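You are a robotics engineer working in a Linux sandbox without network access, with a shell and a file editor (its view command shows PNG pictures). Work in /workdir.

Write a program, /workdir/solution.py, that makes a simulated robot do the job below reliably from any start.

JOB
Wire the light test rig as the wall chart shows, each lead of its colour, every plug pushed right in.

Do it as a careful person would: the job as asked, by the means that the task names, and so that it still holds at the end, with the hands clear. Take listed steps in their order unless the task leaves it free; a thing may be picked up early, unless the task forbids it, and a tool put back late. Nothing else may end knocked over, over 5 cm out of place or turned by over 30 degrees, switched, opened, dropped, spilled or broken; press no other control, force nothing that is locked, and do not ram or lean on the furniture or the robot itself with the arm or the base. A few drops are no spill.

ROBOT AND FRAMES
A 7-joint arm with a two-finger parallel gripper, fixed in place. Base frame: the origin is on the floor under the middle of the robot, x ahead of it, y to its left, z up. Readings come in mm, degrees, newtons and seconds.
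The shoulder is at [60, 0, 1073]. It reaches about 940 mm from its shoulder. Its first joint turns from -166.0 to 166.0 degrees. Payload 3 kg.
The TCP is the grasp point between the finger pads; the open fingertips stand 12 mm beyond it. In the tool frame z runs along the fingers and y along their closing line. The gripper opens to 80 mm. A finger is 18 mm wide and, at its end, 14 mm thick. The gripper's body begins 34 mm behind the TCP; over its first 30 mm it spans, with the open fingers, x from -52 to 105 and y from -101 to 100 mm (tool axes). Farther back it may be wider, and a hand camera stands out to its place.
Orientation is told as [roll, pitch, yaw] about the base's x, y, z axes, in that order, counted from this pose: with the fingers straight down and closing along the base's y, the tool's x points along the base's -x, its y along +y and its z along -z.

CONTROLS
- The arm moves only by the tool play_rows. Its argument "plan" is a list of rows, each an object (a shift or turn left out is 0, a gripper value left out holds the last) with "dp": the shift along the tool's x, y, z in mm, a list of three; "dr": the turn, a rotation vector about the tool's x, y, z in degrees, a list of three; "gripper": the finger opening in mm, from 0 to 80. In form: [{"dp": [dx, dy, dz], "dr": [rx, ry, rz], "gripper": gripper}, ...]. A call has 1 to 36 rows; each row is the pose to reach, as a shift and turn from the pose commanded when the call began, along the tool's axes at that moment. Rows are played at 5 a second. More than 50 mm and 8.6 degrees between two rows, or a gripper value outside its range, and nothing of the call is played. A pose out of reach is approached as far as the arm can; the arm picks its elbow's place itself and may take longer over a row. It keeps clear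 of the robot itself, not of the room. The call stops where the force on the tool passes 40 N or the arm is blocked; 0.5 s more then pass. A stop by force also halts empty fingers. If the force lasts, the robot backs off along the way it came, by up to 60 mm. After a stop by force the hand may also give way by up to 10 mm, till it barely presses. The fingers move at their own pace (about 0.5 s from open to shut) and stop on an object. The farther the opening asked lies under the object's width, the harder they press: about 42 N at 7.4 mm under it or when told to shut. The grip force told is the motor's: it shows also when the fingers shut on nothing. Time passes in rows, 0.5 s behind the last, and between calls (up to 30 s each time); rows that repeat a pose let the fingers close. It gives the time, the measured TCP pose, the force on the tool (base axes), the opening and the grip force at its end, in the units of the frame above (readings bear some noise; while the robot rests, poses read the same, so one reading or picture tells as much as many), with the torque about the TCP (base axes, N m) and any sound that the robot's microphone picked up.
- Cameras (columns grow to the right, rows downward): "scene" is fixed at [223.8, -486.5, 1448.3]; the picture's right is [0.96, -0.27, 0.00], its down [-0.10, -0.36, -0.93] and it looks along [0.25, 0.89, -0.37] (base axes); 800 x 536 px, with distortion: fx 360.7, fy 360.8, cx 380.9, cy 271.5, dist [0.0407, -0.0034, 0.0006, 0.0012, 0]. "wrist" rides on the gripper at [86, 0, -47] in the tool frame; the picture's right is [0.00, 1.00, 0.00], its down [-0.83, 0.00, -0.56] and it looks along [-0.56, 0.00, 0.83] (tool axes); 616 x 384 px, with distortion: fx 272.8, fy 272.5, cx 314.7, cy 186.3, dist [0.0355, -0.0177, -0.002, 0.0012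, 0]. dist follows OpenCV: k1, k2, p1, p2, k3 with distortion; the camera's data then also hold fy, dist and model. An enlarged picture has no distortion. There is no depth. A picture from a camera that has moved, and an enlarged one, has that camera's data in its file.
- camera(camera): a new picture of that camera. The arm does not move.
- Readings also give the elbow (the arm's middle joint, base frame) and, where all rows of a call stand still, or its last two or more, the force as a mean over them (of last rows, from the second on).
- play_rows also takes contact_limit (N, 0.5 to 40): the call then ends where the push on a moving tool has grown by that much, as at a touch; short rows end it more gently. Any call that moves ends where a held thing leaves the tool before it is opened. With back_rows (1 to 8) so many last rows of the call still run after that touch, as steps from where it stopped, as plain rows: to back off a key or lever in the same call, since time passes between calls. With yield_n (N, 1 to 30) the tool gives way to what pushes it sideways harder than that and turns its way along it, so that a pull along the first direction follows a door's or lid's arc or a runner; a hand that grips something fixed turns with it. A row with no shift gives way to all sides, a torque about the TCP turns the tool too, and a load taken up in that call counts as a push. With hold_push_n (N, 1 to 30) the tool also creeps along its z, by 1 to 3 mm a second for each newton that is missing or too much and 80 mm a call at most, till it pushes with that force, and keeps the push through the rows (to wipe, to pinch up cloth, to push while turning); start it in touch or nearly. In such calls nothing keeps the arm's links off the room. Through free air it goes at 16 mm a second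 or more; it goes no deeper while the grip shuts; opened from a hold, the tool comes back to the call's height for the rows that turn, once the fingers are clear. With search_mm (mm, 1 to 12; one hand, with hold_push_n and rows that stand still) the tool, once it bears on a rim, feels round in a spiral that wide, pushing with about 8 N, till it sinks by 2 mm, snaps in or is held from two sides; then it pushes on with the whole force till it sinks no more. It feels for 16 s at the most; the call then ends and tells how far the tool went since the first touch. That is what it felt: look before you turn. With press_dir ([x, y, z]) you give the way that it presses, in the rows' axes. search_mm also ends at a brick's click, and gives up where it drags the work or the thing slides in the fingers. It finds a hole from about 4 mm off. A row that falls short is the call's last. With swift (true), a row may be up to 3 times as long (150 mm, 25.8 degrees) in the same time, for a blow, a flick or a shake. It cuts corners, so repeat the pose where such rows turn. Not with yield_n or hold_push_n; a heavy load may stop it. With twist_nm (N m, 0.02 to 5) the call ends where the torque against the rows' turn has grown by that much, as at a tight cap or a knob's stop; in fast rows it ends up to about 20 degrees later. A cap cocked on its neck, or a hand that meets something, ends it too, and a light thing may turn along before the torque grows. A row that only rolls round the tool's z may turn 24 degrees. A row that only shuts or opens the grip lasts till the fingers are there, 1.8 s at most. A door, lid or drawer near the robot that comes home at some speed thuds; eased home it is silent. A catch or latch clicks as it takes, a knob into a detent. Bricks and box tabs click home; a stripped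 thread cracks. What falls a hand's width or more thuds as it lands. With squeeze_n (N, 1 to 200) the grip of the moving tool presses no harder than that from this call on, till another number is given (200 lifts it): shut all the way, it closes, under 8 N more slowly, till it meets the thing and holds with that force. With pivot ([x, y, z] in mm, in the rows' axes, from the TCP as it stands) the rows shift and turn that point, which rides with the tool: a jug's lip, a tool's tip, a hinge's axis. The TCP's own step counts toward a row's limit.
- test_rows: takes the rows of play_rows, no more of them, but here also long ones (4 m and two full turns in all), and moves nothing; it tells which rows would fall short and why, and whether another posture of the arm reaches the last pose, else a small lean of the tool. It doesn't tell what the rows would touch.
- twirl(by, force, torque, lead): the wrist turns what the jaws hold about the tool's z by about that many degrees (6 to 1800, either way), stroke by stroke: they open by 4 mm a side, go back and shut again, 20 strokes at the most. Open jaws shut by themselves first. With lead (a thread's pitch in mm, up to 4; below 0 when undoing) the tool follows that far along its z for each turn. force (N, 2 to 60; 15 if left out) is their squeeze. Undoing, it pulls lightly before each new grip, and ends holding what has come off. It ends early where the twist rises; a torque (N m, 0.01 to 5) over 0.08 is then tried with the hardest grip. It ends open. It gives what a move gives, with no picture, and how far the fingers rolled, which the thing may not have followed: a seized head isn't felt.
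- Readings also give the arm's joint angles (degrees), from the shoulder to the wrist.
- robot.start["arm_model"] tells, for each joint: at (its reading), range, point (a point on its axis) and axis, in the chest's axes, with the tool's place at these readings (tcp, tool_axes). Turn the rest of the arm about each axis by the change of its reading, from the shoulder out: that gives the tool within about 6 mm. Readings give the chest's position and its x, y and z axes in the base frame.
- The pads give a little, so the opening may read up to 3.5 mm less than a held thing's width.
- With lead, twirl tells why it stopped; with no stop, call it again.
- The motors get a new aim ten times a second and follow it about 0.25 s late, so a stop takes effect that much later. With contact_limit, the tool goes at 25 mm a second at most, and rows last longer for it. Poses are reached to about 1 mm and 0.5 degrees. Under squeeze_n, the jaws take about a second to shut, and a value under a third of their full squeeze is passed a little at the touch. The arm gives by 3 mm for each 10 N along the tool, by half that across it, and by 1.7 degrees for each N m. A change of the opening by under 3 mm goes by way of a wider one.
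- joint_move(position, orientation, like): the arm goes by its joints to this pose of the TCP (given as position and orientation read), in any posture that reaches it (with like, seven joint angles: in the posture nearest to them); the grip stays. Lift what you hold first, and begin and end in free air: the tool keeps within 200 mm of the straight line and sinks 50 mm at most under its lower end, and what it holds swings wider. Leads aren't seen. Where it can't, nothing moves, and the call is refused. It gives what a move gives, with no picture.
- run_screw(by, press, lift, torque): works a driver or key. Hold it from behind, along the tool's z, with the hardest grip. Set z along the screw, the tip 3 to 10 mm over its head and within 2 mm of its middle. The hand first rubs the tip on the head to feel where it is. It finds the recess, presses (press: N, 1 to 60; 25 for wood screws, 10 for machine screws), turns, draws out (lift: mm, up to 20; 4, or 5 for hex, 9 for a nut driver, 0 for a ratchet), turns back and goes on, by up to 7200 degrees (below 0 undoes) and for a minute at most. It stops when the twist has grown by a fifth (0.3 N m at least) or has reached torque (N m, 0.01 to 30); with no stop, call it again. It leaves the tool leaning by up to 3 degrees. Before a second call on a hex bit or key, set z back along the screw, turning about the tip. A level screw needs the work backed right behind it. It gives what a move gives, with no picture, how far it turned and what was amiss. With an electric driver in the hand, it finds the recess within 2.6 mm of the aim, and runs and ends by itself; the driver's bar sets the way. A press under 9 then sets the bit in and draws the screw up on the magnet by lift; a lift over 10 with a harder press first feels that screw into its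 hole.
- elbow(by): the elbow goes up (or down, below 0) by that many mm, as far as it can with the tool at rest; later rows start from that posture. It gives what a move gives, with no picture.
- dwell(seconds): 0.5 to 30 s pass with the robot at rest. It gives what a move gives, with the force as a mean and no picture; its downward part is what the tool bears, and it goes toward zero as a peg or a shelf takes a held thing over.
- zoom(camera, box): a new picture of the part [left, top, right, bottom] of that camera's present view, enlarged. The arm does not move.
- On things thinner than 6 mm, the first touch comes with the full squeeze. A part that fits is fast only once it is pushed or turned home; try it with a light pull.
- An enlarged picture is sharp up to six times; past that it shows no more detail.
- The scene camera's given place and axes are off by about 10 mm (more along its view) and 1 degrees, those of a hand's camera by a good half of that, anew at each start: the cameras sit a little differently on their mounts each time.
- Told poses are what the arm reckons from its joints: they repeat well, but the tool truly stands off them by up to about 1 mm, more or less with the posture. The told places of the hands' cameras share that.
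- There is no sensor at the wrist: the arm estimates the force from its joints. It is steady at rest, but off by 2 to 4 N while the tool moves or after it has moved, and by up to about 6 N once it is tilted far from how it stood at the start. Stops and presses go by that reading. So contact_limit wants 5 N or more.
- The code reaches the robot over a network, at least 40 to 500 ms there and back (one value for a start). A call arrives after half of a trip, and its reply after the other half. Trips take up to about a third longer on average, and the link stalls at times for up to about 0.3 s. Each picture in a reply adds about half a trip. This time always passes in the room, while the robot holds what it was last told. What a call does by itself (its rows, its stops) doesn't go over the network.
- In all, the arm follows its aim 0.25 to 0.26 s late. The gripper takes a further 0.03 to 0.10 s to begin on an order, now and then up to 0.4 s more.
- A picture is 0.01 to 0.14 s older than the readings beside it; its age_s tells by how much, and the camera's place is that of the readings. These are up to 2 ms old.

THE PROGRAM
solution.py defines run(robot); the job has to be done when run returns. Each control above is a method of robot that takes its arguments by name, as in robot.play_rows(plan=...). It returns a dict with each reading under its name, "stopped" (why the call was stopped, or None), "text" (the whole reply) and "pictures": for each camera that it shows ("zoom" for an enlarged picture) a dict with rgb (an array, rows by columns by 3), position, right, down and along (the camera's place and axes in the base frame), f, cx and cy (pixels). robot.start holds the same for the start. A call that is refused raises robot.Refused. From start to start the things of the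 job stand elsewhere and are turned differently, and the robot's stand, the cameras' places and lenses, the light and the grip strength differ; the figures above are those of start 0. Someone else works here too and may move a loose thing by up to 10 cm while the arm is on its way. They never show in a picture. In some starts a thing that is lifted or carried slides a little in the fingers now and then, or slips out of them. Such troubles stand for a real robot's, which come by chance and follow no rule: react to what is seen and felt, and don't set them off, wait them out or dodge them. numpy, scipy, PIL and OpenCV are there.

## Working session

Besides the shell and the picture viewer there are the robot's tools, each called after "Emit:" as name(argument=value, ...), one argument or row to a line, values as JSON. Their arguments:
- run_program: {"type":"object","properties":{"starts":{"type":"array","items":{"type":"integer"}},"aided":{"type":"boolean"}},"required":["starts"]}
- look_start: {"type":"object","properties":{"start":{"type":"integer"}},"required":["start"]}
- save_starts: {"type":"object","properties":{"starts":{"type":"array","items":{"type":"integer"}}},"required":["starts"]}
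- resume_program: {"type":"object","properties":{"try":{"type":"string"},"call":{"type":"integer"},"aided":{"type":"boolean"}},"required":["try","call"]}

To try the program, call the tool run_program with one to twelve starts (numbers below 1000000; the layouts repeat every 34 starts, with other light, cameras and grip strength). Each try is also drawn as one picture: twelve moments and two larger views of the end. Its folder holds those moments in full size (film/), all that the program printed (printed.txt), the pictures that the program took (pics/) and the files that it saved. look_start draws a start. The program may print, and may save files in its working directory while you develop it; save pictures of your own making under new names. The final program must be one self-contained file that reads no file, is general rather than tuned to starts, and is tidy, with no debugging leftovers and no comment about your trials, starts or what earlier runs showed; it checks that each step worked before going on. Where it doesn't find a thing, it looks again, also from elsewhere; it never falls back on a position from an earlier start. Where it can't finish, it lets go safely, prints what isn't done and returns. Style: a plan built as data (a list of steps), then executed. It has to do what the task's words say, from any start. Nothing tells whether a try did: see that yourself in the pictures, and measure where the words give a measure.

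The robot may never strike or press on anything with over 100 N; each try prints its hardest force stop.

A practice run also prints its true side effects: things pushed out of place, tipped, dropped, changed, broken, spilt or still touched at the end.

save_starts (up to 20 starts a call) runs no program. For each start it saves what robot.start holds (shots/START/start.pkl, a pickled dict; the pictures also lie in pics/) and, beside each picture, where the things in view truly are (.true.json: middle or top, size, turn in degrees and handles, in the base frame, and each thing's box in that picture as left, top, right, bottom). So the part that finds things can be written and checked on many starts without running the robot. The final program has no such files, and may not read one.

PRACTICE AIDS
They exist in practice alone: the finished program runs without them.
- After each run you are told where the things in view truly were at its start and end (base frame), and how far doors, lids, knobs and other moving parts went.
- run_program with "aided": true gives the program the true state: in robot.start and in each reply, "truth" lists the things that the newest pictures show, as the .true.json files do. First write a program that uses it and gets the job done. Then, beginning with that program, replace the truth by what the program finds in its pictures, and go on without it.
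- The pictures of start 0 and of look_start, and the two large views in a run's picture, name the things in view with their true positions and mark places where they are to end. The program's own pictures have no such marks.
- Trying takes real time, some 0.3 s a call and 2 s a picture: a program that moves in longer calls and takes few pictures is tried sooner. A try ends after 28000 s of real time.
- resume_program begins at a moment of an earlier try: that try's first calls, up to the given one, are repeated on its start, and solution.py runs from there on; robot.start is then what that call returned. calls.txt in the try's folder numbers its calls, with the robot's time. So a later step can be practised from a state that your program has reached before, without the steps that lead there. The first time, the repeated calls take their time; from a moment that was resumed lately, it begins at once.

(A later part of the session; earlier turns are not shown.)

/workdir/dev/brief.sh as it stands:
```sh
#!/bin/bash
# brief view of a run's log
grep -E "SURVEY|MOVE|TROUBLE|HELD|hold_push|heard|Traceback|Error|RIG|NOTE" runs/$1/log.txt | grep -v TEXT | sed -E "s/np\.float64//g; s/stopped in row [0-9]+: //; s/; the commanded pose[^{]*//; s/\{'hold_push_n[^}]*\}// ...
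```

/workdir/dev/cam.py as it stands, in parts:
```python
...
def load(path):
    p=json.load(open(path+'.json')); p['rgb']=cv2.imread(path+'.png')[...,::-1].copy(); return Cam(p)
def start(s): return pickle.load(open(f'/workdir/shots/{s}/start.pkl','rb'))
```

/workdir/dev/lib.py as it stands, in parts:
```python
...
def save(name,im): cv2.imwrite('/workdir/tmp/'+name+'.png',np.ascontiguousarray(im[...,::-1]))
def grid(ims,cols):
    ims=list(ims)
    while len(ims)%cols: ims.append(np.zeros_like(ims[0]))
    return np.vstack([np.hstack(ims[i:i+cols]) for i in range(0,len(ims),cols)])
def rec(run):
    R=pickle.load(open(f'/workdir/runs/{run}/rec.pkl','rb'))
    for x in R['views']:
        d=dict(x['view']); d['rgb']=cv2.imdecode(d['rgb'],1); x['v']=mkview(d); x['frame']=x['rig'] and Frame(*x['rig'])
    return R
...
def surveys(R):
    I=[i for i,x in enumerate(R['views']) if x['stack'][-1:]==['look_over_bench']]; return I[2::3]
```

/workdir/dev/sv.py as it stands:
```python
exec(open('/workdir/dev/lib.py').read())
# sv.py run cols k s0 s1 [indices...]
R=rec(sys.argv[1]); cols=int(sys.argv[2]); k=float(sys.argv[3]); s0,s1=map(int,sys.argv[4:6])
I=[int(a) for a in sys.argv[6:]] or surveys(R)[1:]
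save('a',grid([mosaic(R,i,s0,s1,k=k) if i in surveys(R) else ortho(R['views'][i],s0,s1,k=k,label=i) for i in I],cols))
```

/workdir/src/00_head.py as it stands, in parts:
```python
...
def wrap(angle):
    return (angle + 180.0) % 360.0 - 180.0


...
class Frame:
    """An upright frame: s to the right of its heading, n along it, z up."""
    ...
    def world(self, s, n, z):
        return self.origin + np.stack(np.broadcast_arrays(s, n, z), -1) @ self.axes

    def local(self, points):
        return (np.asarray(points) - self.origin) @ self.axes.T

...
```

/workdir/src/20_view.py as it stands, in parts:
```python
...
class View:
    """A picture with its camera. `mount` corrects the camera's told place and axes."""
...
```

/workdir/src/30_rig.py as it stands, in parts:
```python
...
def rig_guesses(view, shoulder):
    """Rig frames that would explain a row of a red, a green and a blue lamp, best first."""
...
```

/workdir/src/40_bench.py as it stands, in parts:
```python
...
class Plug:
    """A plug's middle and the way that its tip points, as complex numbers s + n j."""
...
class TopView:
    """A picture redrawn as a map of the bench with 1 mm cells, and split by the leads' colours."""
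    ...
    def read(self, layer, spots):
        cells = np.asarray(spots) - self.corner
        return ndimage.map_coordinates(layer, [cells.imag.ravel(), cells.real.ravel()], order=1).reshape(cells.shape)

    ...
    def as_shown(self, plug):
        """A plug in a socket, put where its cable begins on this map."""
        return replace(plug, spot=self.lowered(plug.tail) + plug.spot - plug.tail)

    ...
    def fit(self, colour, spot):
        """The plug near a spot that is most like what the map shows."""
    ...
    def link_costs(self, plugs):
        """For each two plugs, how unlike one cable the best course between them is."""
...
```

View /workdir/tmp/b.png

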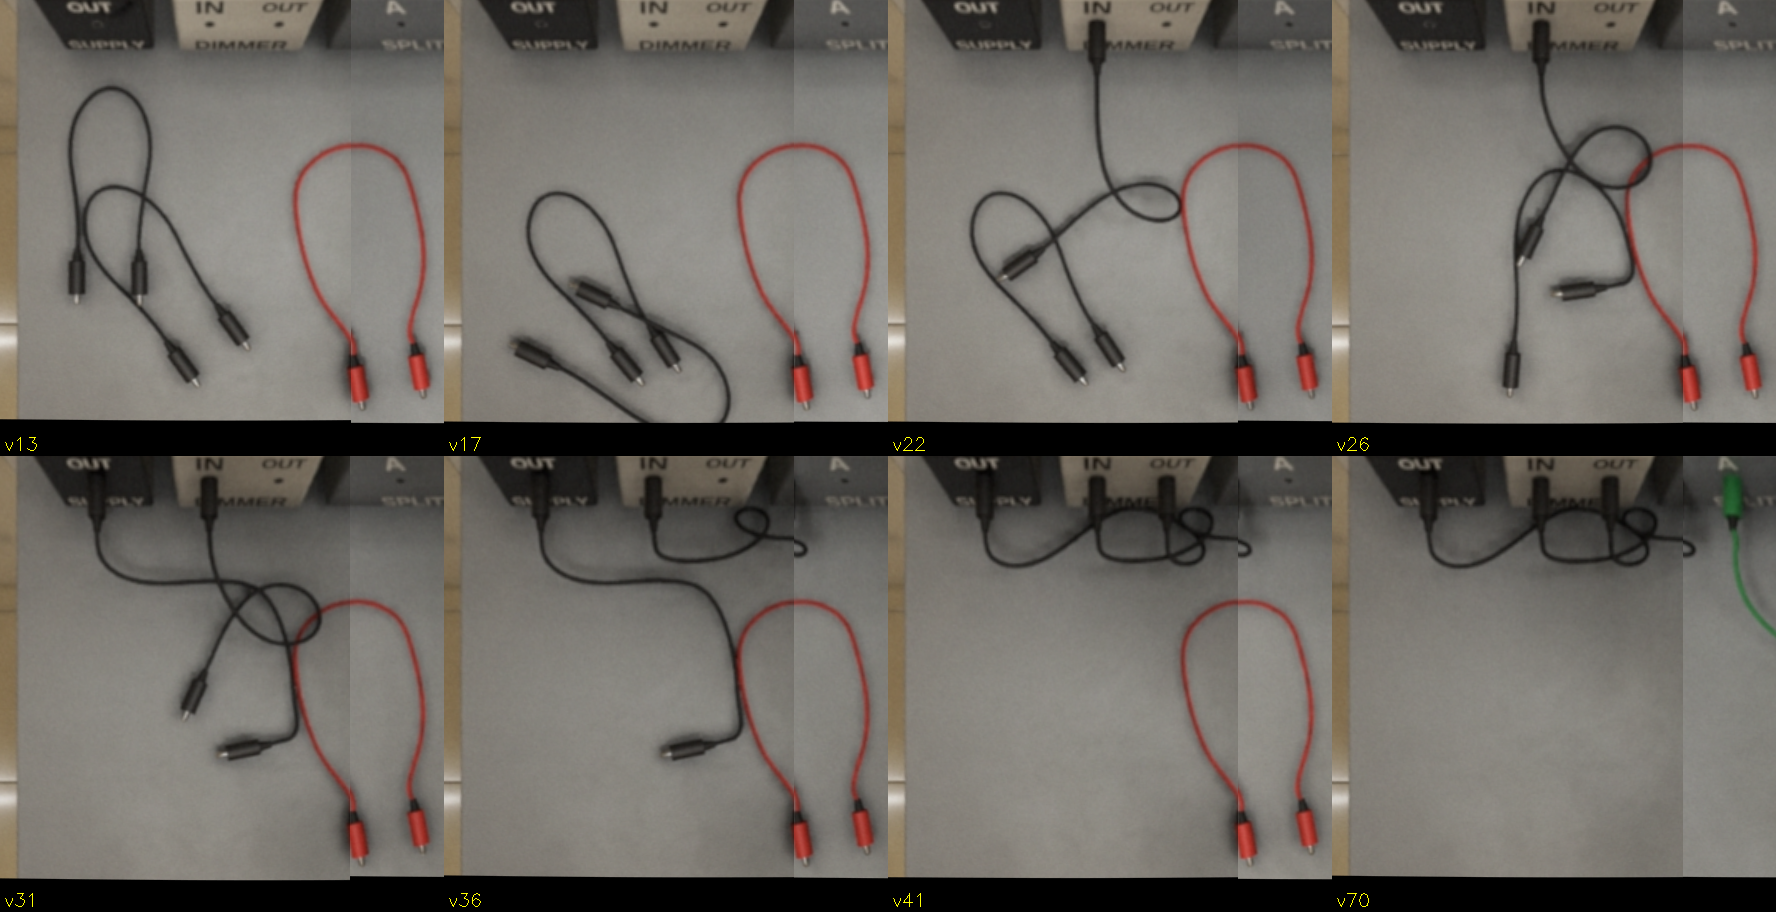

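```bash
cd /workdir && dev/brief.sh 009_start0 170 | grep -v HELD | sed -E 's/\| IN.*//' | head -90
```

```text
SURVEY v10 k(-350,-192)@171:1.47 k(-299,-200)@172:1.47 k(-140,-276)@-162:1.41 k(-113,-167)@3:0.99 r(-97,-187)@-152:1.37 k(-91,-260)@-162:1.43 r(-52,-161)@-148:1.35 g(127,
RIG Frame(origin=array([459.40462443, 500.50932704, 740.19311087]), heading=(44.98232883810555)) [ 5.04 -0.77 -6.09  0.69  0.19 -0.41]
SURVEY v13 k(-350,-191)@171:1.48 k(-299,-199)@172:1.44 k(-140,-275)@-163:1.42 k(-112,-170)@1:1.00 r(-96,-186)@-150:1.42 k(-91,-259)@-162:1.41 r(-52,-160)@-148:1.36 g(127,
MOVE dimmer IN PLUG cost 0.00 swing -171 ('k(-350,-191)@171', 1, -6.0, 0, 0, 6, 0.7)
  v14 MOVE dimmer IN PLUG cost 0.00 swing -171 ('k(-350,-193)@171', 1, -6.0, 0, 0, 6, 0.7)
   #44 t98 insert play10  at -256.2,-17.6,50.3 w12.8 f[-1. -8.  0.]  sank{'went': [3.7, 4.1, 0.5], 'heard': 'snap'}
SURVEY v18 k(-295,-209)@113:1.42 k(-140,-275)@-162:1.41 k(-113,-166)@4:1.03 r(-97,-186)@-152:1.38 k(-91,-259)@-162:1.43 r(-52,-160)@-148:1.35 g(127,-132)@-171:1.42 g(177,
MOVE supply OUT PLUG cost 0.00 swing -113 ('k(-295,-209)@113', 1, -6.0, 0, 0, 6, 0.7)
  v19 MOVE supply OUT PLUG cost 0.00 swing -113 ('k(-295,-211)@113', 1, -6.0, 0, 0, 6, 0.7)
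   #63 t142 insert play10  at -340.1,-18.2,50.0 w12.8 f[ 2. -9.  1.]  sank{'went': [4.7, 4.7, 0.2], 'heard': 'snap'}
SURVEY v23 k(-140,-275)@-162:1.41 k(-113,-166)@4:1.04 r(-96,-186)@-150:1.42 k(-90,-259)@-161:1.41 r(-52,-160)@-148:1.38 g(127,-132)@-171:1.44 g(177,-120)@-167:1.39 b(240,
MOVE splitter IN PLUG cost 0.00 swing -198 ('k(-140,-275)@-162', 1, -6.0, 0, 0, 6, 0.7)
  v24 MOVE splitter IN PLUG cost 0.00 swing -197 ('k(-141,-277)@-163', 1, -6.0, 0, 0, 6, 0.7)
   #85 t201 insert play10  at -132.0,-17.7,47.6 w12.8 f[ 2. -9. -0.]  sank{'went': [3.3, 3.6, -1.0], 'heard': 'snap'}
SURVEY v28 r(-92,-186)@-157:1.34 k(-76,-247)@-159:1.46 r(-52,-160)@-148:1.35 g(128,-132)@-168:1.47 g(177,-121)@-168:1.41 b(241,-103)@156:1.37 b(288,-124)@160:1.34 
MOVE dimmer OUT PLUG cost 0.00 swing -201 ('k(-76,-247)@-159', 1, -6.0, 0, 0, 6, 0.7)
  v29 MOVE dimmer OUT PLUG cost 0.00 swing -201 ('k(-76,-248)@-159', 1, -6.0, 0, 0, 6, 0.7)
   #107 t254 insert play10  at -203.9,-17.7,50.4 w12.8 f[ 3. -9.  1.]  sank{'went': [4.8, 4.9, 0.6], 'heard': 'snap'}
SURVEY v33 k(-111,-67)@-111:0.95 r(-92,-186)@-156:1.36 r(-52,-160)@-148:1.38 g(128,-132)@-168:1.46 g(177,-121)@-167:1.43 b(240,-104)@156:1.36 b(288,-124)@160:1.35 
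MOVE red IN SHIFT cost 1.67 swing 156 ('r(-92,-186)@-156', -1, 0, 0, 0, 5.0, 1.0)
  v34 MOVE red IN SHIFT cost 1.67 swing 156 ('r(-93,-186)@-156', -1, 0, 0, 0, 5.0, 1.0)
SURVEY v37 r(-52,-165)@-113:1.33 r(4,-163)@-66:1.39 g(128,-132)@-168:1.46 g(177,-121)@-168:1.38 b(240,-103)@157:1.37 b(288,-124)@159:1.34 
MOVE splitter C PLUG cost 0.00 swing 66 ('r(4,-163)@-66', 1, -6.0, 0, 0, 6, 0.7)
  v38 MOVE splitter C PLUG cost 0.00 swing 66 ('r(4,-163)@-66', 1, -6.0, 0, 0, 6, 0.7)
   #145 t338 insert play10  at -0.5,-18.0,50.1 w12.8 f[  2. -10.   2.]  sank{'went': [4.0, 3.9, 0.6], 'heard': 'snap'}
SURVEY v42 r(-41,-170)@-110:1.34 g(127,-131)@-168:1.48 g(177,-121)@-168:1.38 b(240,-103)@156:1.36 b(287,-124)@159:1.35 
MOVE red IN PLUG cost 0.67 swing 110 ('r(-41,-170)@-110', 1, -6.0, 0, 20, 6, 0.7)
  v43 MOVE red IN PLUG cost 0.67 swing 109 ('r(-41,-171)@-109', 1, -6.0, 0, 20, 6, 0.7)
   #165 t387 insert play10  at 91.7,-18.6,48.7 w12.8 f[ 2. -9. -2.]  sank{'went': [3.5, 3.7, 0.8], 'heard': 'snap'}
SURVEY v47 g(127,-131)@-169:1.45 g(177,-121)@-167:1.39 b(240,-103)@156:1.37 b(287,-124)@159:1.34 
MOVE green IN SHIFT cost 1.67 swing -191 ('g(127,-131)@-169', 1, 0, 0, 0, 5.0, 1.0)
  v48 MOVE green IN PLUG cost 0.33 swing -190 ('g(127,-134)@-170', 1, -6.0, 0, -10, 6, 0.7)
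   #186 t440 insert play10  at 186.8,-17.8,50.1 w12.6 f[ 1. -9.  0.]  sank{'went': [4.3, 4.4, 0.2], 'heard': 'snap'}
SURVEY v52 g(178,-121)@-167:1.37 g(188,-33)@-167:0.93 b(240,-104)@156:1.36 b(288,-124)@159:1.33 
MOVE splitter A SHIFT cost 1.67 swing -193 ('g(178,-121)@-167', -1, 0, 0, 0, 5.0, 1.0)
  v53 MOVE splitter A SHIFT cost 1.67 swing -193 ('g(177,-122)@-167', -1, 0, 0, 0, 5.0, 1.0)
SURVEY v56 g(115,-147)@108:1.48 g(189,-33)@-171:0.95 b(242,-102)@157:1.36 b(288,-124)@159:1.35 
MOVE splitter A PLUG cost 0.27 swing -108 ('g(115,-147)@108', 1, -6.0, 8, 0, 6, 0.7)
  v57 MOVE splitter A PLUG cost 0.27 swing -109 ('g(116,-148)@109', 1, -6.0, 8, 0, 6, 0.7)
   #223 t532 insert play10  at -88.7,-18.8,50.2 w12.6 f[ 1. -8. -1.]  sank{'went': [3.1, 3.6, 1.0], 'heard': 'snap'}
SURVEY v61 g(186,-34)@-173:0.99 b(242,-102)@158:1.35 b(288,-124)@160:1.34 
MOVE blue IN SHIFT cost 2.14 swing -158 ('b(242,-102)@158', 1, 14, 0, 0, 5.0, 1.0)
  v62 MOVE blue IN SHIFT cost 1.91 swing -157 ('b(241,-104)@157', -1, 7, 0, 0, 5.0, 1.0)
SURVEY v65 g(187,-34)@-172:1.00 b(209,-134)@113:1.40 b(288,-124)@157:1.36 
MOVE blue IN SHIFT cost 2.41 swing 203 ('b(288,-124)@157', -1, 7, 0, -15, 5.0, 1.0)
  v66 MOVE blue IN SHIFT cost 2.41 swing 203 ('b(288,-124)@157', -1, 7, 0, -15, 5.0, 1.0)
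SURVEY v69 g(186,-34)@-176:0.96 b(195,-169)@-5:1.41 b(201,-206)@-159:0.85 b(260,-193)@-50:1.38 
MOVE blue IN SHIFT cost 2.15 swing 5 ('b(195,-169)@-5', -1, 14, 0, 0, 5.0, 1.0)
  v70 MOVE blue IN SHIFT cost 2.28 swing 5 ('b(195,-170)@-5', -1, 14, 0, 0, 5.0, 1.0)
SURVEY v73 b(150,-169)@-174:0.88 b(153,-131)@-16:1.41 g(187,-34)@-171:0.98 b(214,-177)@-69:1.31 
MOVE blue IN SHIFT cost 1.91 swing 16 ('b(153,-131)@-16', 1, 7, 0, 0, 5.0, 1.0)
  v74 MOVE blue IN SHIFT cost 2.00 swing 18 ('b(153,-131)@-18', -1, 7, 0, 0, 5.0, 1.0)
SURVEY v77 b(107,-119)@-25:1.41 b(172,-172)@-69:1.30 g(186,-34)@-173:0.97 
MOVE splitter B SHIFT cost 2.14 swing 69 ('b(172,-172)@-69', 1, 14, 0, 0, 5.0, 1.0)
  v78 MOVE splitter B SHIFT cost 2.11 swing 69 ('b(173,-171)@-69', 1, 7, 0, 0, 5.0, 1.0)
SURVEY v81 b(116,-121)@9:0.95 g(186,-34)@-175:0.95 b(197,-119)@-44:1.32 
MOVE blue IN PLUG cost 0.72 swing 44 ('b(197,-119)@-44', 1, -6.0, 0, -20, 6, 0.7)
  v82 MOVE blue IN PLUG cost 0.67 swing 45 ('b(197,-119)@-45', 1, -6.0, 0, -20, 6, 0.7)
   #335 t802 insert play10  at 281.9,-17.8,50.0 w12.4 f[ 1. -9. -0.]  sank{'went': [4.3, 3.9, 0.4], 'heard': 'snap'}
SURVEY v86 b(143,-110)@76:1.43 g(186,-34)@-173:0.99 
MOVE splitter B SHIFT cost 2.41 swing -76 ('b(143,-110)@76', 1, 7, 0, 15, 5.0, 1.0)
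  v87 MOVE splitter B SHIFT cost 2.41 swing -76 ('b(143,-110)@76', 1, 7, 0, 15, 5.0, 1.0)
SURVEY v90 b(109,-129)@78:1.42 g(186,-33)@-174:0.98 
MOVE splitter B SHIFT cost 2.64 swing -78 ('b(109,-129)@78', 1, 14, 0, -15, 5.0, 1.0)
  v91 MOVE splitter B SHIFT cost 2.64 swing -78 ('b(110,-130)@78', 1, 14, 0, -15, 5.0, 1.0)
SURVEY v94 b(105,-176)@82:1.43 g(185,-34)@-176:0.97 
MOVE splitter B SHIFT cost 1.91 swing -82 ('b(105,-176)@82', 1, 7, 0, 0, 5.0, 1.0)
  v95 MOVE splitter B SHIFT cost 2.07 swing -80 ('b(105,-176)@80', -1, 7, 0, 0, 5.0, 1.0)
SURVEY v98 b(142,-218)@100:1.44 g(186,-34)@-174:0.98 
MOVE splitter B SHIFT cost 1.91 swing -100 ('b(142,-218)@100', 1, 7, 0, 0, 5.0, 1.0)
  v99 MOVE splitter B SHIFT cost 1.92 swing -99 ('b(142,-218)@99', -1, 7, 0, 0, 5.0, 1.0)
SURVEY v102 b(94,-177)@78:1.41 g(186,-34)@-174:0.97 
MOVE splitter B SHIFT cost 1.91 swing -78 ('b(94,-177)@78', 1, 7, 0, 0, 5.0, 1.0)
  v103 MOVE splitter B SHIFT cost 1.91 swing -76 ('b(94,-178)@76', 1, 7, 0, 0, 5.0, 1.0)
SURVEY v106 b(90,-130)@74:1.40 g(186,-34)@-174:0.97 
MOVE splitter B SHIFT cost 2.81 swing -74 ('b(90,-130)@74', 1, 7, 27, 0, 5.0, 1.0)
  v107 MOVE splitter B SHIFT cost 2.91 swing -72 ('b(90,-131)@72', -1, 7, -27, 0, 5.0, 1.0)
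SURVEY v110 b(106,-177)@86:1.40 g(186,-34)@-176:0.96 
MOVE splitter B SHIFT cost 1.91 swing -86 ('b(106,-177)@86', 1, 7, 0, 0, 5.0, 1.0)
  v111 MOVE splitter B SHIFT cost 2.14 swing -85 ('b(106,-177)@85', 1, 14, 0, 0, 5.0, 1.0)
SURVEY v114 b(92,-129)@73:1.42 g(186,-34)@-174:0.97 
MOVE splitter B SHIFT cost 2.81 swing -73 ('b(92,-129)@73', 1, 7, 27, 0, 5.0, 1.0)
  v115 MOVE splitter B SHIFT cost 2.81 swing -73 ('b(92,-130)@73', -1, 7, -27, 0, 5.0, 1.0)
SURVEY v118 b(108,-176)@90:1.44 g(186,-34)@-175:0.95 
MOVE splitter B SHIFT cost 1.91 swing -90 ('b(108,-176)@90', 1, 7, 0, 0, 5.0, 1.0)
  v119 MOVE splitter B SHIFT cost 1.91 swing -90 ('b(107,-177)@90', 1, 7, 0, 0, 5.0, 1.0)
SURVEY v122 b(86,-132)@72:1.37 g(185,-33)@180:0.95 
MOVE splitter B SHIFT cost 2.81 swing -72 ('b(86,-132)@72', 1, 7, 27, 0, 5.0, 1.0)
  v123 MOVE splitter B SHIFT cost 2.96 swing -71 ('b(87,-132)@71', 1, 7, 27, 0, 5.0, 1.0)
SURVEY v126 b(125,-196)@91:1.42 g(187,-34)@-171:0.98 
```

```bash
cd /workdir && python dev/sv.py 009_start0 4 0.9 -130 390 47 52 56 61 65 69 73 77 81 86 90 94 98 102 106 110
```

```text
(no output)
```

View /workdir/tmp/a.png

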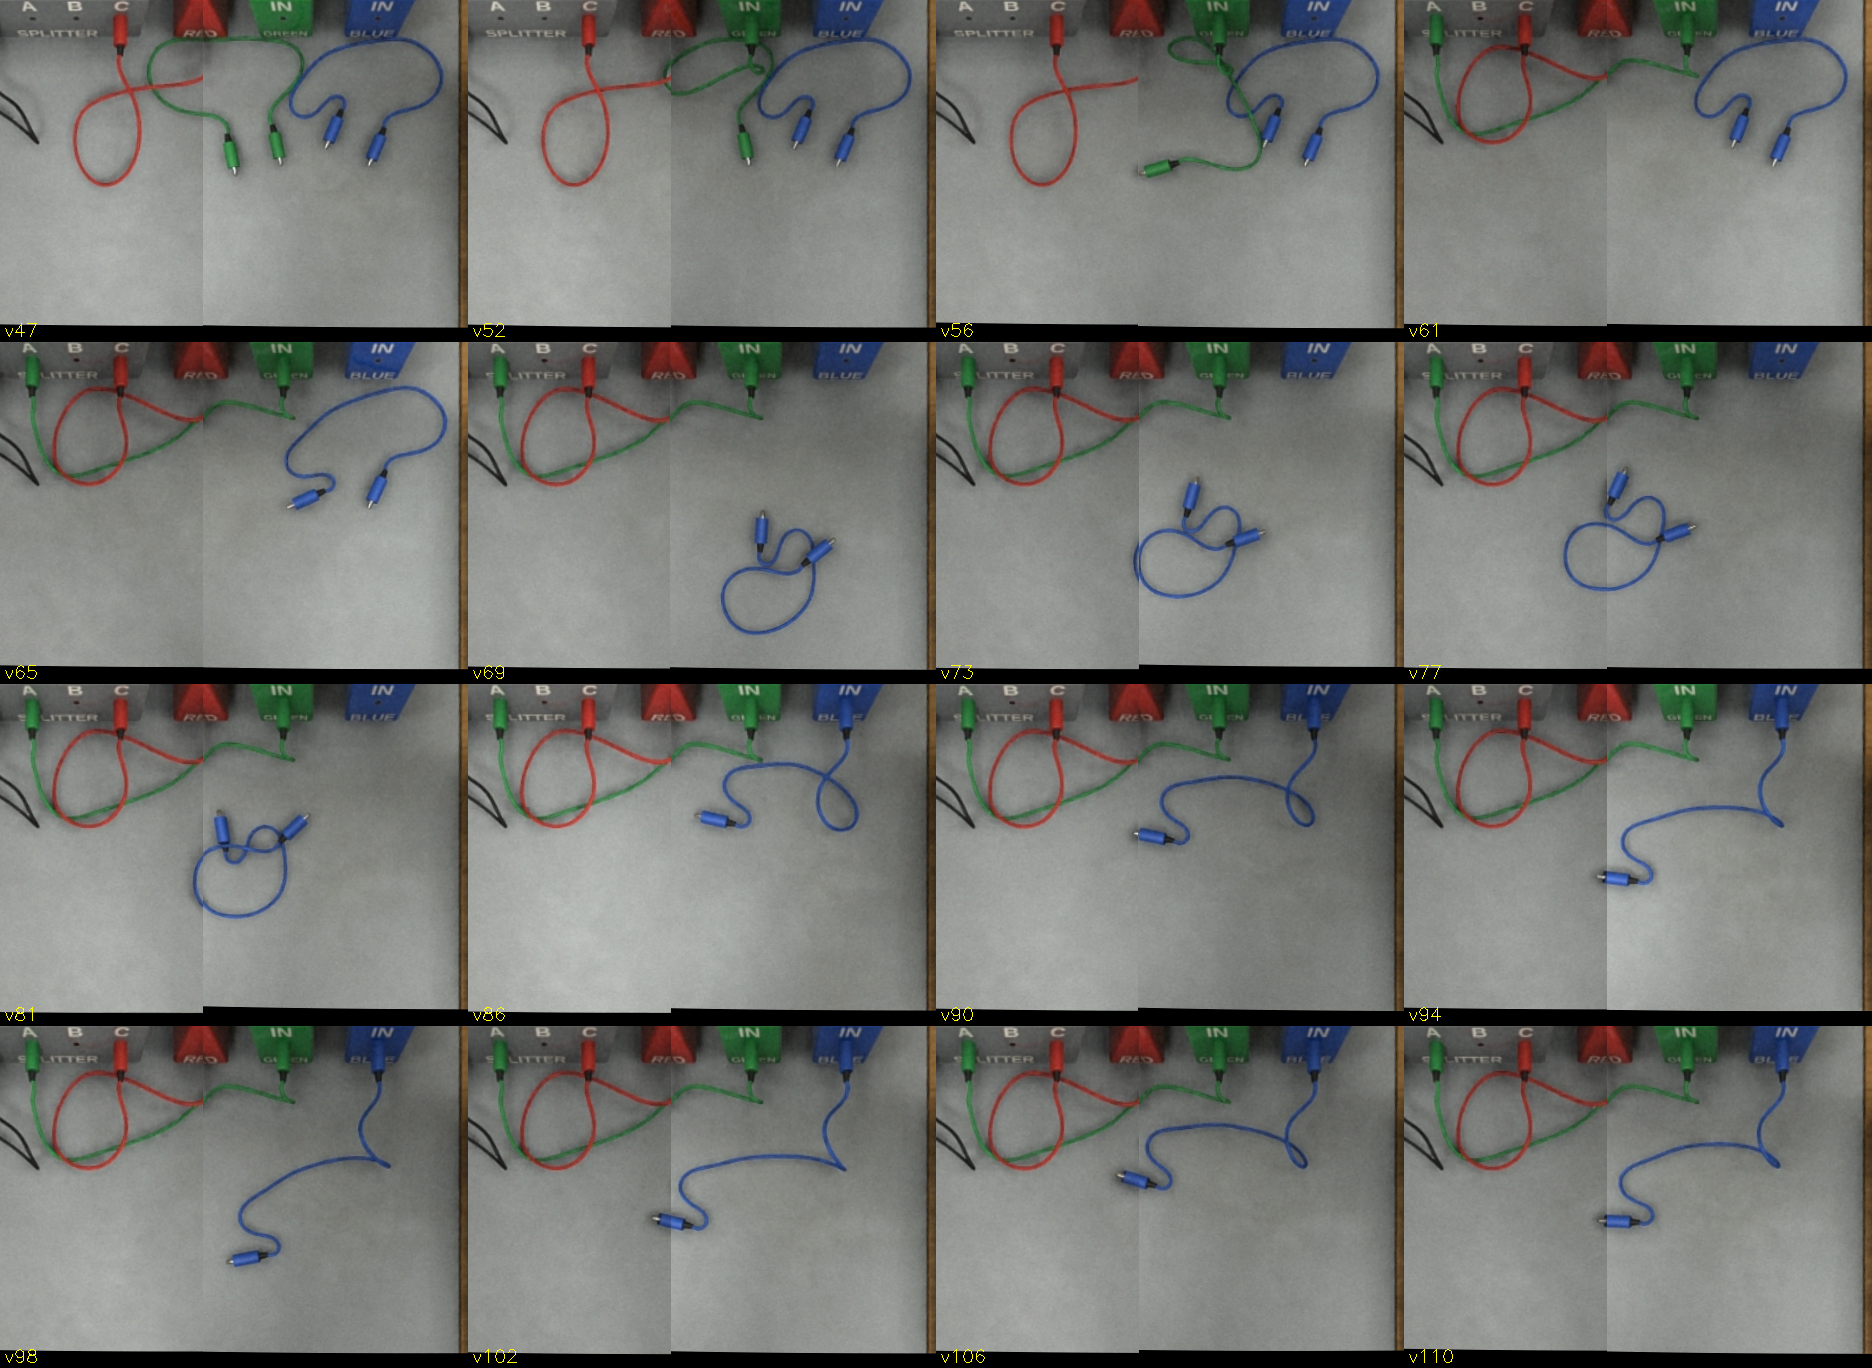

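```bash
cd /workdir && cat dev/base.py dev/t9.py dev/t11.py; ls shots/0 shots/0/pics; python -c "
import json,glob
print(open(glob.glob('shots/0/pics/*scene*.true.json')[0]).read()[:1500])"
```

```text
import time, pickle
import numpy as np, cv2
from scipy.spatial.transform import Rotation as Rot
R0=np.diag([-1.,1,-1])
def rmat(rpy): return Rot.from_euler('xyz',rpy,degrees=True).as_matrix()@R0
def rpy(R): return Rot.from_matrix(R@R0).as_euler('xyz',degrees=True)
def toolR(yaw,lean):
    "camera side (+x) points to heading yaw; fingers tilt toward that heading by lean"
    return Rot.from_euler('ZY',[yaw,-lean],degrees=True).as_matrix()@np.diag([1.,-1,-1])
class Arm:
    def __init__(s,robot):
        s.r=robot; s.last=robot.start; s.p=np.array(robot.start['position'],float); s.R=rmat(robot.start['orientation'])
    def go(s,way,grip=None,step=40,turn=8,**kw):
        poses=[]; p,R=s.p,s.R
        for q,Q in way:
            q=np.array(q,float); rv=Rot.from_matrix(R.T@Q).as_rotvec()
            n=int(max(1,np.ceil(np.linalg.norm(q-p)/step),np.ceil(np.degrees(np.linalg.norm(rv))/turn)))
            for i in range(1,n+1): poses.append((p+(q-p)*i/n,R@Rot.from_rotvec(rv*i/n).as_matrix()))
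            p,R=q,Q
        while poses:
            k=0; rows=[]
            for q,Q in poses[:20]:
                row={'dp':(s.R.T@(q-s.p)).tolist(),'dr':np.degrees(Rot.from_matrix(s.R.T@Q).as_rotvec()).tolist()}
                if grip is not None: row['gripper']=grip
                rows.append(row)
            r=s.r.play_rows(plan=rows,**kw); s.last=r
            s.p,s.R=poses[len(rows)-1]; poses=poses[len(rows):]
            e=np.linalg.norm(np.array(r['position'])-s.p)
            if r['stopped'] or e>5:
                print('STOP',r['text']); s.p=np.array(r['position'],float); s.R=rmat(r['orientation']); break
        return r
exec(open('dev/lib.py').read())
class R: pass
r=rec('008_start1'); rb=R(); rb.start=pickle.load(open('shots/1/start.pkl','rb'))
job=Wiring(rb); job.rig=Frame(*r['rig']); job.leads=sorted(charted_leads(r['views'][7]['v'],job.rig),key=lambda l:SOCKETS[l.sockets[1]])
for i,seated,li in ((13,[],0),(18,['dimmer IN'],0),(23,['dimmer IN','supply OUT'],1),(28,['supply OUT','splitter IN'],0),(28,['supply OUT','splitter IN'],1)):
    job.seated=set(seated); job.known_pairs=[]
    job.survey=Survey([TopView(x['v'],job.rig) for x in r['views'][i-2:i+1]],{k:('black',job.seat_of(k)) for k in seated})
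    print(i,{k:(round(float(p.likeness),2),p.spot.imag) for k,p in job.survey.inserted.items()},[np.round(p.spot) for p in job.loose_ends(job.leads[li])])
    m=job.choose_move(job.leads[li],False); print(m.socket,m.cost,m.plugs_in,m.grasp, job.planner().way_out(m.grasp))
exec(open('dev/lib.py').read())
for run in sys.argv[1:]:
    R=rec(run); col=dict(zip(SOCKETS,'black black black black green blue red red green blue'.split()))
    for i in surveys(R)[1:]:
        xs=R['views'][i-2:i+1]; tops=[TopView(x['v'],x['frame']) for x in xs]; out=[]
        for k,s in xs[0]['sockets'].items():
            t=min(tops,key=lambda t:abs(t.nadir.real-s)); p=t.socket_plug(col[k],complex(s,-12.5))
            out.append(f"{'*' if k in xs[0]['seated'] else ' '}{p.likeness:.2f}({p.spot.real-s:2.0f},{p.spot.imag+12.5:4.1f})")
        print(i,*out)
shots/0:
pics
start.pkl

shots/0/pics:
000_scene.json
000_scene.png
000_scene.true.json
000_wrist.json
000_wrist.png
000_wrist.true.json
{"time_s": 0.0, "things": [{"name": "black test lead", "centre": [169.0, 650.0, 743.0], "corners": [[125.0, 585.0, 747.0], [224.0, 665.0, 742.0], [204.0, 696.0, 742.0], [94.0, 626.0, 747.0]], "top_z": 747.0, "box": [260, 340, 299, 361]}, {"name": "black barrel plug", "centre": [76.0, 613.0, 747.0], "size": [14.0, 14.0, 48.0], "yaw": 127.0, "tilt": 90, "foot_top_z": [740.0, 754.0], "box": [247, 355, 260, 362]}, {"name": "black barrel plug", "centre": [107.0, 572.0, 747.0], "size": [14.0, 14.0, 48.0], "yaw": 127.0, "tilt": 90, "foot_top_z": [740.0, 754.0], "box": [256, 359, 269, 368]}, {"name": "black test lead", "centre": [231.0, 480.0, 743.0], "corners": [[175.0, 425.0, 747.0], [221.0, 403.0, 747.0], [272.0, 520.0, 742.0], [241.0, 538.0, 742.0]], "top_z": 747.0, "box": [285, 363, 317, 390]}, {"name": "black barrel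 plug", "centre": [165.0, 406.0, 747.0], "size": [14.0, 14.0, 48.0], "yaw": 154.0, "tilt": 90, "foot_top_z": [740.0, 754.0], "box": [277, 388, 286, 400]}, {"name": "black barrel plug", "centre": [211.0, 383.0, 747.0], "size": [14.0, 14.0, 48.0], "yaw": 154.0, "tilt": 90, "foot_top_z": [740.0, 754.0], "box": [294, 390, 303, 402]}, {"name": "green test lead", "centre": [515.0, 388.0, 743.0], "corners": [[446.0, 417.0, 742.0], [511.0, 308.0, 747.0], [591.0, 350.0, 742.0], [483.0, 461.0, 742.0]], "top_z": 747.0, "box": [374, 366, 429, 393]}, {"name": "green barrel plug", "centre": [455.0, 318.0, 747.0], "size": [14.0, 14.0, 48.0], "yaw": 147.0, "tilt": 90, "foot_top_z": 
```

```bash
cd /workdir && cat > dev/layouts.py <<'E'
exec(open('/workdir/dev/lib.py').read())
L={}
for k in range(34):
    st=pickle.load(open(f'shots/{k}/start.pkl','rb')); T={}
    th=json.load(open(f'shots/{k}/pics/000_scene.true.json'))['things']
    sh=np.array([60,0,1073.])
    g=[x for p in st['pictures'].values() for x in rig_guesses(View(p),sh)[:1]]
    if not g: print(k,'none'); continue
    rig=g[0]; h=round(rig.heading/15)*15
    shirt=[t for t in th if 'shirt' in t['name']]
    o=Frame(rig.world(187,-40,0),h).world(-187,40,0)
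    if shirt:
        o2=Frame(np.array(shirt[0]['centre'],float),h).world(-497,176,0); o2[2]=740
        if np.linalg.norm(o2-o)<60: o=o2
    rig=Frame(o,h); P=[]
    for t in th:
        if 'plug' in t['name']:
            s,n,z=rig.local(t['centre']); P.append((t['name'].split()[0],complex(s,n),wrap(t['yaw']+90-h)))
    L[k]=P
    print(k,h,bool(shirt),' '.join(f"{c[0] if c!='black' else 'k'}({p.real:.0f},{p.imag:.0f}){int(a)%360 if i%2 else ''}" for i,(c,p,a) in enumerate(P)))
pickle.dump(L,open('tmp/layouts.pkl','wb'))
E
python dev/layouts.py
```

```text
0 45 False k(-374,-145) k(-324,-152)172 k(-165,-229) k(-116,-212)199 g(102,-86) g(153,-74)192 b(215,-58) b(263,-77)157 r(-122,-139) r(-77,-113)210
1 0 False k(-355,-189) k(-304,-187)182 k(-249,-77) k(-203,-101)150 g(106,-105) g(158,-109)175 b(215,-141) b(265,-156)162 r(-63,-107) r(-19,-80)211
2 45 True k(-323,-198) k(-277,-223)151 k(-144,-221) k(-98,-244)153 g(91,-119) g(143,-129)170 b(289,-251) b(333,-223)213 r(-30,-185) r(18,-165)204
3 45 False k(-415,-182) k(-363,-181)180 k(-238,-58) k(-186,-63)174 g(3,-210) g(55,-212)177 b(253,-140) b(303,-153)165 r(-73,-121) r(-23,-131)167
4 45 False k(-304,-232) k(-252,-239)172 k(-178,-186) k(-125,-188)179 g(46,-145) g(97,-140)186 b(230,-166) b(280,-181)163 r(-11,-243) r(39,-230)194
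5 45 False k(-291,-221) k(-243,-240)159 k(-158,-121) k(-106,-115)188 g(54,-160) g(105,-173)164 b(204,-236) b(256,-228)189 r(-40,-172) r(6,-151)204
6 0 False k(-288,-133) k(-244,-105)213 k(-191,-114) k(-140,-117)177 g(127,-148) g(178,-153)174 b(223,-73) b(270,-95)155 r(-68,-191) r(-23,-217)149
7 45 False k(-392,-130) k(-340,-130)180 k(-304,-203) k(-262,-172)216 g(58,-169) g(100,-199)145 b(263,-103) b(305,-74)214 r(-158,-218) r(-107,-208)191
8 45 False k(-436,-165) k(-387,-180)164 k(-312,-45) k(-261,-35)191 g(-13,-81) g(30,-52)215 b(88,-156) b(139,-166)170 r(-161,-90) r(-110,-84)186
9 45 False k(-278,-232) k(-236,-259)151 k(-136,-234) k(-85,-231)196 g(66,-183) g(117,-182)181 b(174,-262) b(220,-240)206 r(15,-250) r(64,-266)161
10 45 False k(-321,-145) k(-273,-127)201 k(-203,-266) k(-151,-274)172 g(91,-176) g(139,-158)201 b(222,-149) b(272,-155)174 r(-97,-209) r(-55,-239)145
11 45 True k(-269,-175) k(-217,-177)178 k(-207,-267) k(-156,-257)191 g(76,-201) g(114,-181)217 b(266,-215) b(310,-187)213 r(-43,-223) r(3,-251)149
12 45 False k(-294,-152) k(-243,-161)170 k(-186,-127) k(-135,-117)191 g(116,-159) g(163,-138)204 b(256,-170) b(307,-169)180 r(-50,-128) r(1,-141)165
13 45 False k(-288,-204) k(-240,-187)191 k(-172,-188) k(-133,-160)217 g(144,-202) g(188,-187)187 b(269,-106) b(309,-138)141 r(33,-195) r(78,-221)151
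14 45 True k(-282,-182) k(-233,-199)160 k(-161,-218) k(-108,-221)178 g(113,-213) g(164,-211)183 b(283,-238) b(333,-248)168 r(-111,-124) r(-62,-140)162
15 45 False k(-336,-165) k(-287,-148)200 k(-206,-127) k(-158,-146)158 g(64,-164) g(110,-140)208 b(214,-188) b(257,-218)145 r(-103,-83) r(-57,-61)205
16 45 False k(-293,-130) k(-250,-101)214 k(-223,-174) k(-174,-174)181 g(113,-231) g(163,-241)168 b(196,-117) b(238,-87)216 r(-126,-181) r(-76,-164)198
17 45 False k(-319,-229) k(-272,-252)154 k(-175,-200) k(-125,-185)197 g(74,-227) g(118,-254)149 b(173,-258) b(223,-252)179 r(-80,-193) r(-29,-198)174
18 45 False k(-356,-186) k(-305,-172)195 k(-155,-164) k(-109,-189)151 g(117,-260) g(166,-273)162 b(294,-198) b(342,-179)207 r(-23,-173) r(25,-189)162
19 30 True k(-245,-308) k(-204,-277)218 k(-146,-355) k(-94,-351)184 g(134,-305) g(177,-275)209 b(204,-161) b(241,-126)222 r(8,-243) r(42,-258)169
20 30 False k(-291,-235) k(-240,-243)171 k(-107,-224) k(-56,-213)193 g(183,-233) g(214,-192)233 b(261,-156) b(310,-140)197 r(-59,-302) r(-10,-288)196
21 45 False k(-392,-199) k(-340,-208)170 k(-217,-109) k(-166,-109)179 g(61,-165) g(102,-194)155 b(196,-218) b(246,-229)171 r(-116,-200) r(-74,-230)145
22 45 False k(-333,-158) k(-282,-168)167 k(-230,-151) k(-179,-150)193 g(131,-249) g(180,-264)163 b(250,-198) b(299,-214)162 r(-92,-136) r(-42,-129)187
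23 45 False k(-360,-202) k(-311,-236)153 k(-258,-215) k(-216,-185)211 g(22,-249) g(71,-245)194 b(159,-194) b(201,-163)217 r(-126,-257) r(-74,-255)182
24 45 False k(-266,-87) k(-217,-71)198 k(-179,-144) k(-131,-124)203 g(107,-141) g(157,-154)166 b(304,-152) b(347,-182)145 r(-62,-73) r(-16,-96)154
25 45 False k(-305,-201) k(-253,-209)165 k(-205,-138) k(-157,-136)189 g(164,-234) g(215,-237)176 b(236,-100) b(294,-100)179 r(4,-200) r(55,-210)170
26 30 False k(-230,-409) k(-180,-395)196 k(-148,-210) k(-99,-226)159 g(189,-133) g(221,-93)231 b(400,-211) b(441,-179)218 r(-3,-226) r(31,-187)229
27 45 False k(-372,-113) k(-324,-95)201 k(-149,-217) k(-99,-201)197 g(131,-249) g(182,-241)189 b(235,-119) b(286,-129)169 r(-84,-128) r(-33,-118)191
28 45 True k(-311,-214) k(-267,-187)212 k(-168,-151) k(-121,-131)203 g(105,-174) g(148,-147)212 b(301,-150) b(352,-140)190 r(-43,-184) r(8,-192)170
29 45 True k(-377,-213) k(-334,-242)146 k(-168,-145) k(-123,-117)212 g(129,-152) g(180,-139)196 b(281,-240) b(324,-267)149 r(-59,-251) r(-11,-230)204
30 45 False k(-315,-146) k(-263,-149)176 k(-200,-263) k(-153,-243)203 g(118,-193) g(155,-231)147 b(264,-240) b(311,-224)199 r(-50,-157) r(-5,-184)147
31 45 False k(-295,-181) k(-245,-166)197 k(-152,-294) k(-100,-287)187 g(72,-186) g(120,-162)206 b(170,-271) b(221,-263)188 r(-22,-200) r(30,-197)184
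32 45 False k(-317,-152) k(-271,-177)152 k(-186,-107) k(-136,-93)195 g(107,-71) g(158,-62)191 b(244,-103) b(290,-79)206 r(-41,-211) r(6,-233)154
33 0 False k(-302,-88) k(-251,-93)175 k(-234,-173) k(-192,-144)215 g(104,-117) g(155,-126)170 b(203,-150) b(254,-142)188 r(-75,-95) r(-23,-98)176
```

```bash
cd /workdir && cat > dev/t12.py <<'E'
exec(open('/workdir/dev/lib.py').read())
import time
def cases(runs,most=9):
    for run in runs:
        R=rec(run); last=None
        for i in surveys(R)[1:most]:
            xs=R['views'][i-2:i+1]; rig=xs[0]['frame']
            x=min(xs,key=lambda x:rig.local(x['v'].place)[0])
            T=[t for t in x['truth'] if 'black' in t['name']]
            if len(T)!=6: continue
            T=[rig.local(t['centre']) for t in T if 'plug' in t['name']]
            key=np.round(np.array(T)/3)
            if last is not None and np.abs(key-last).max()<2: continue
            last=key
            top=TopView(x['v'],rig); ends=[]
            for s,n,z in T:
                ends.append(top.as_shown(Plug('black',complex(s,n),1j)) if z>35 and n>-20 else top.fit('black',complex(s,n)))
            yield run,i,top,ends
if __name__=='__main__':
  for run,i,top,ends in cases(sys.argv[1:]):
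    t=time.time(); L=top.link_costs(ends)
    print(run,i,[round(float(p.likeness),2) for p in ends],*[f"{L[a,b]:.0f}+{L[c,d]:.0f}" for a,b,c,d in((0,1,2,3),(0,2,1,3),(0,3,1,2))],f"{time.time()-t:.1f}s")
E
python dev/t12.py 008_start1 008_start4 009_start0 009_start1 009_start4 009_start7
```

```text
008_start1 13 [1.44, 1.44, 1.4, 1.36] 12+9 33+30 41+37 0.2s
008_start1 18 [0.0, 1.44, 1.03, 1.36] 12+9 43+18 18+30 0.2s
008_start1 23 [0.0, 0.0, 1.13, 1.34] 15+9 46+34 18+27 0.2s
008_start1 28 [1.23, 0.0, 0.0, 1.34] 17+12 56+52 15+19 0.2s
008_start1 33 [1.24, 0.0, 0.0, 0.0] 13+14 19+21 20+16 0.2s
008_start1 38 [1.41, 0.0, 0.0, 0.0] 14+14 25+43 11+18 0.2s
008_start4 13 [1.43, 1.44, 1.39, 1.35] 12+10 28+31 44+47 0.2s
008_start4 18 [0.0, 1.39, 1.29, 1.35] 15+11 18+14 17+25 0.2s
008_start4 23 [0.0, 0.0, 1.31, 1.34] 15+10 60+55 49+43 0.2s
008_start4 28 [0.0, 0.0, 0.0, 1.31] 15+11 60+60 40+49 0.2s
008_start4 33 [0.0, 0.0, 0.0, 0.0] 16+14 26+27 47+49 0.2s
009_start0 13 [1.49, 1.44, 1.37, 1.35] 8+10 57+45 60+60 0.2s
009_start0 18 [0.0, 1.42, 1.37, 1.37] 8+9 10+11 8+10 0.2s
009_start0 23 [0.0, 0.0, 1.38, 1.31] 9+9 60+60 60+60 0.2s
009_start0 28 [0.0, 0.0, 0.0, 1.29] 8+19 60+49 28+42 0.2s
009_start0 33 [0.0, 0.0, 0.0, 0.0] 9+40 27+21 47+27 0.2s
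009_start1 13 [1.46, 1.44, 1.41, 1.38] 13+10 34+32 43+38 0.2s
009_start1 18 [0.0, 1.43, 1.09, 1.34] 12+10 44+19 19+29 0.2s
009_start1 23 [0.0, 0.0, 1.33, 1.39] 13+9 47+35 18+28 0.2s
009_start1 27 [0.18, 0.0, 1.22, 1.24] 60+12 13+60 13+60 0.2s
009_start1 31 [1.38, 0.0, 1.26, 1.35] 52+11 31+17 13+24 0.2s
009_start1 36 [1.25, 0.0, 1.06, 0.0] 44+18 23+16 13+28 0.2s
009_start4 13 [1.41, 1.39, 1.38, 1.33] 15+13 31+34 47+50 0.3s
009_start4 18 [0.0, 1.39, 1.29, 1.27] 16+12 18+16 30+31 0.3s
009_start4 23 [0.0, 0.0, 1.32, 1.3] 18+12 60+56 51+44 0.3s
009_start4 28 [0.0, 0.0, 0.0, 1.24] 20+14 60+60 42+53 0.2s
009_start4 33 [0.0, 0.0, 0.0, 0.0] 18+15 27+30 50+52 0.2s
009_start7 13 [1.44, 1.24, 1.38, 1.38] 17+15 18+21 21+15 0.2s
009_start7 17 [1.31, 1.16, 1.23, 1.12] 15+16 28+22 19+21 0.2s
009_start7 22 [0.0, 1.25, 1.34, 1.32] 18+16 15+21 16+16 0.2s
009_start7 26 [0.0, 1.03, 1.42, 1.28] 20+15 13+28 21+21 0.2s
009_start7 31 [0.0, 1.35, 0.0, 1.28] 22+19 49+19 20+21 0.2s
009_start7 36 [0.0, 0.0, 0.0, 1.29] 40+20 49+60 23+26 0.2s
009_start7 41 [0.0, 0.0, 0.0, 0.0] 28+20 23+21 33+17 0.2s
```

```bash
cd /workdir && cat > dev/t13.py <<'E'
exec(open('/workdir/dev/t12.py').read().split("if __name__")[0])
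C=list(cases(sys.argv[1:])); pickle.dump([(r,i,t.__dict__|{'view':t.view.__dict__,'rig':(t.rig.origin,t.rig.heading)},[p.__dict__ for p in e]) for r,i,t,e in C],open('tmp/cases.pkl','wb'))
ims=[]
for r,i,t,e in C:
    if (r,i) in (('009_start0',18),('009_start7',13),('009_start7',22),('009_start7',26),('008_start4',18),('009_start0',33),('008_start1',33),('009_start7',31)):
        im=np.repeat((t.paint['black'][::-1,:370]*255).astype(np.uint8)[...,None],3,2).copy()
        for p in e:
            q=p.tail-t.corner; cv2.circle(im,(round(q.real),327-round(q.imag)),3,(255,0,0),-1)
        cv2.putText(im,f"{r} {i}",(4,320),0,.5,(255,255,0),1); ims.append(im)
save('a',grid(ims,4))
E
python dev/t13.py 008_start1 008_start4 009_start0 009_start1 009_start4 009_start7
```

```text
(no output)
```

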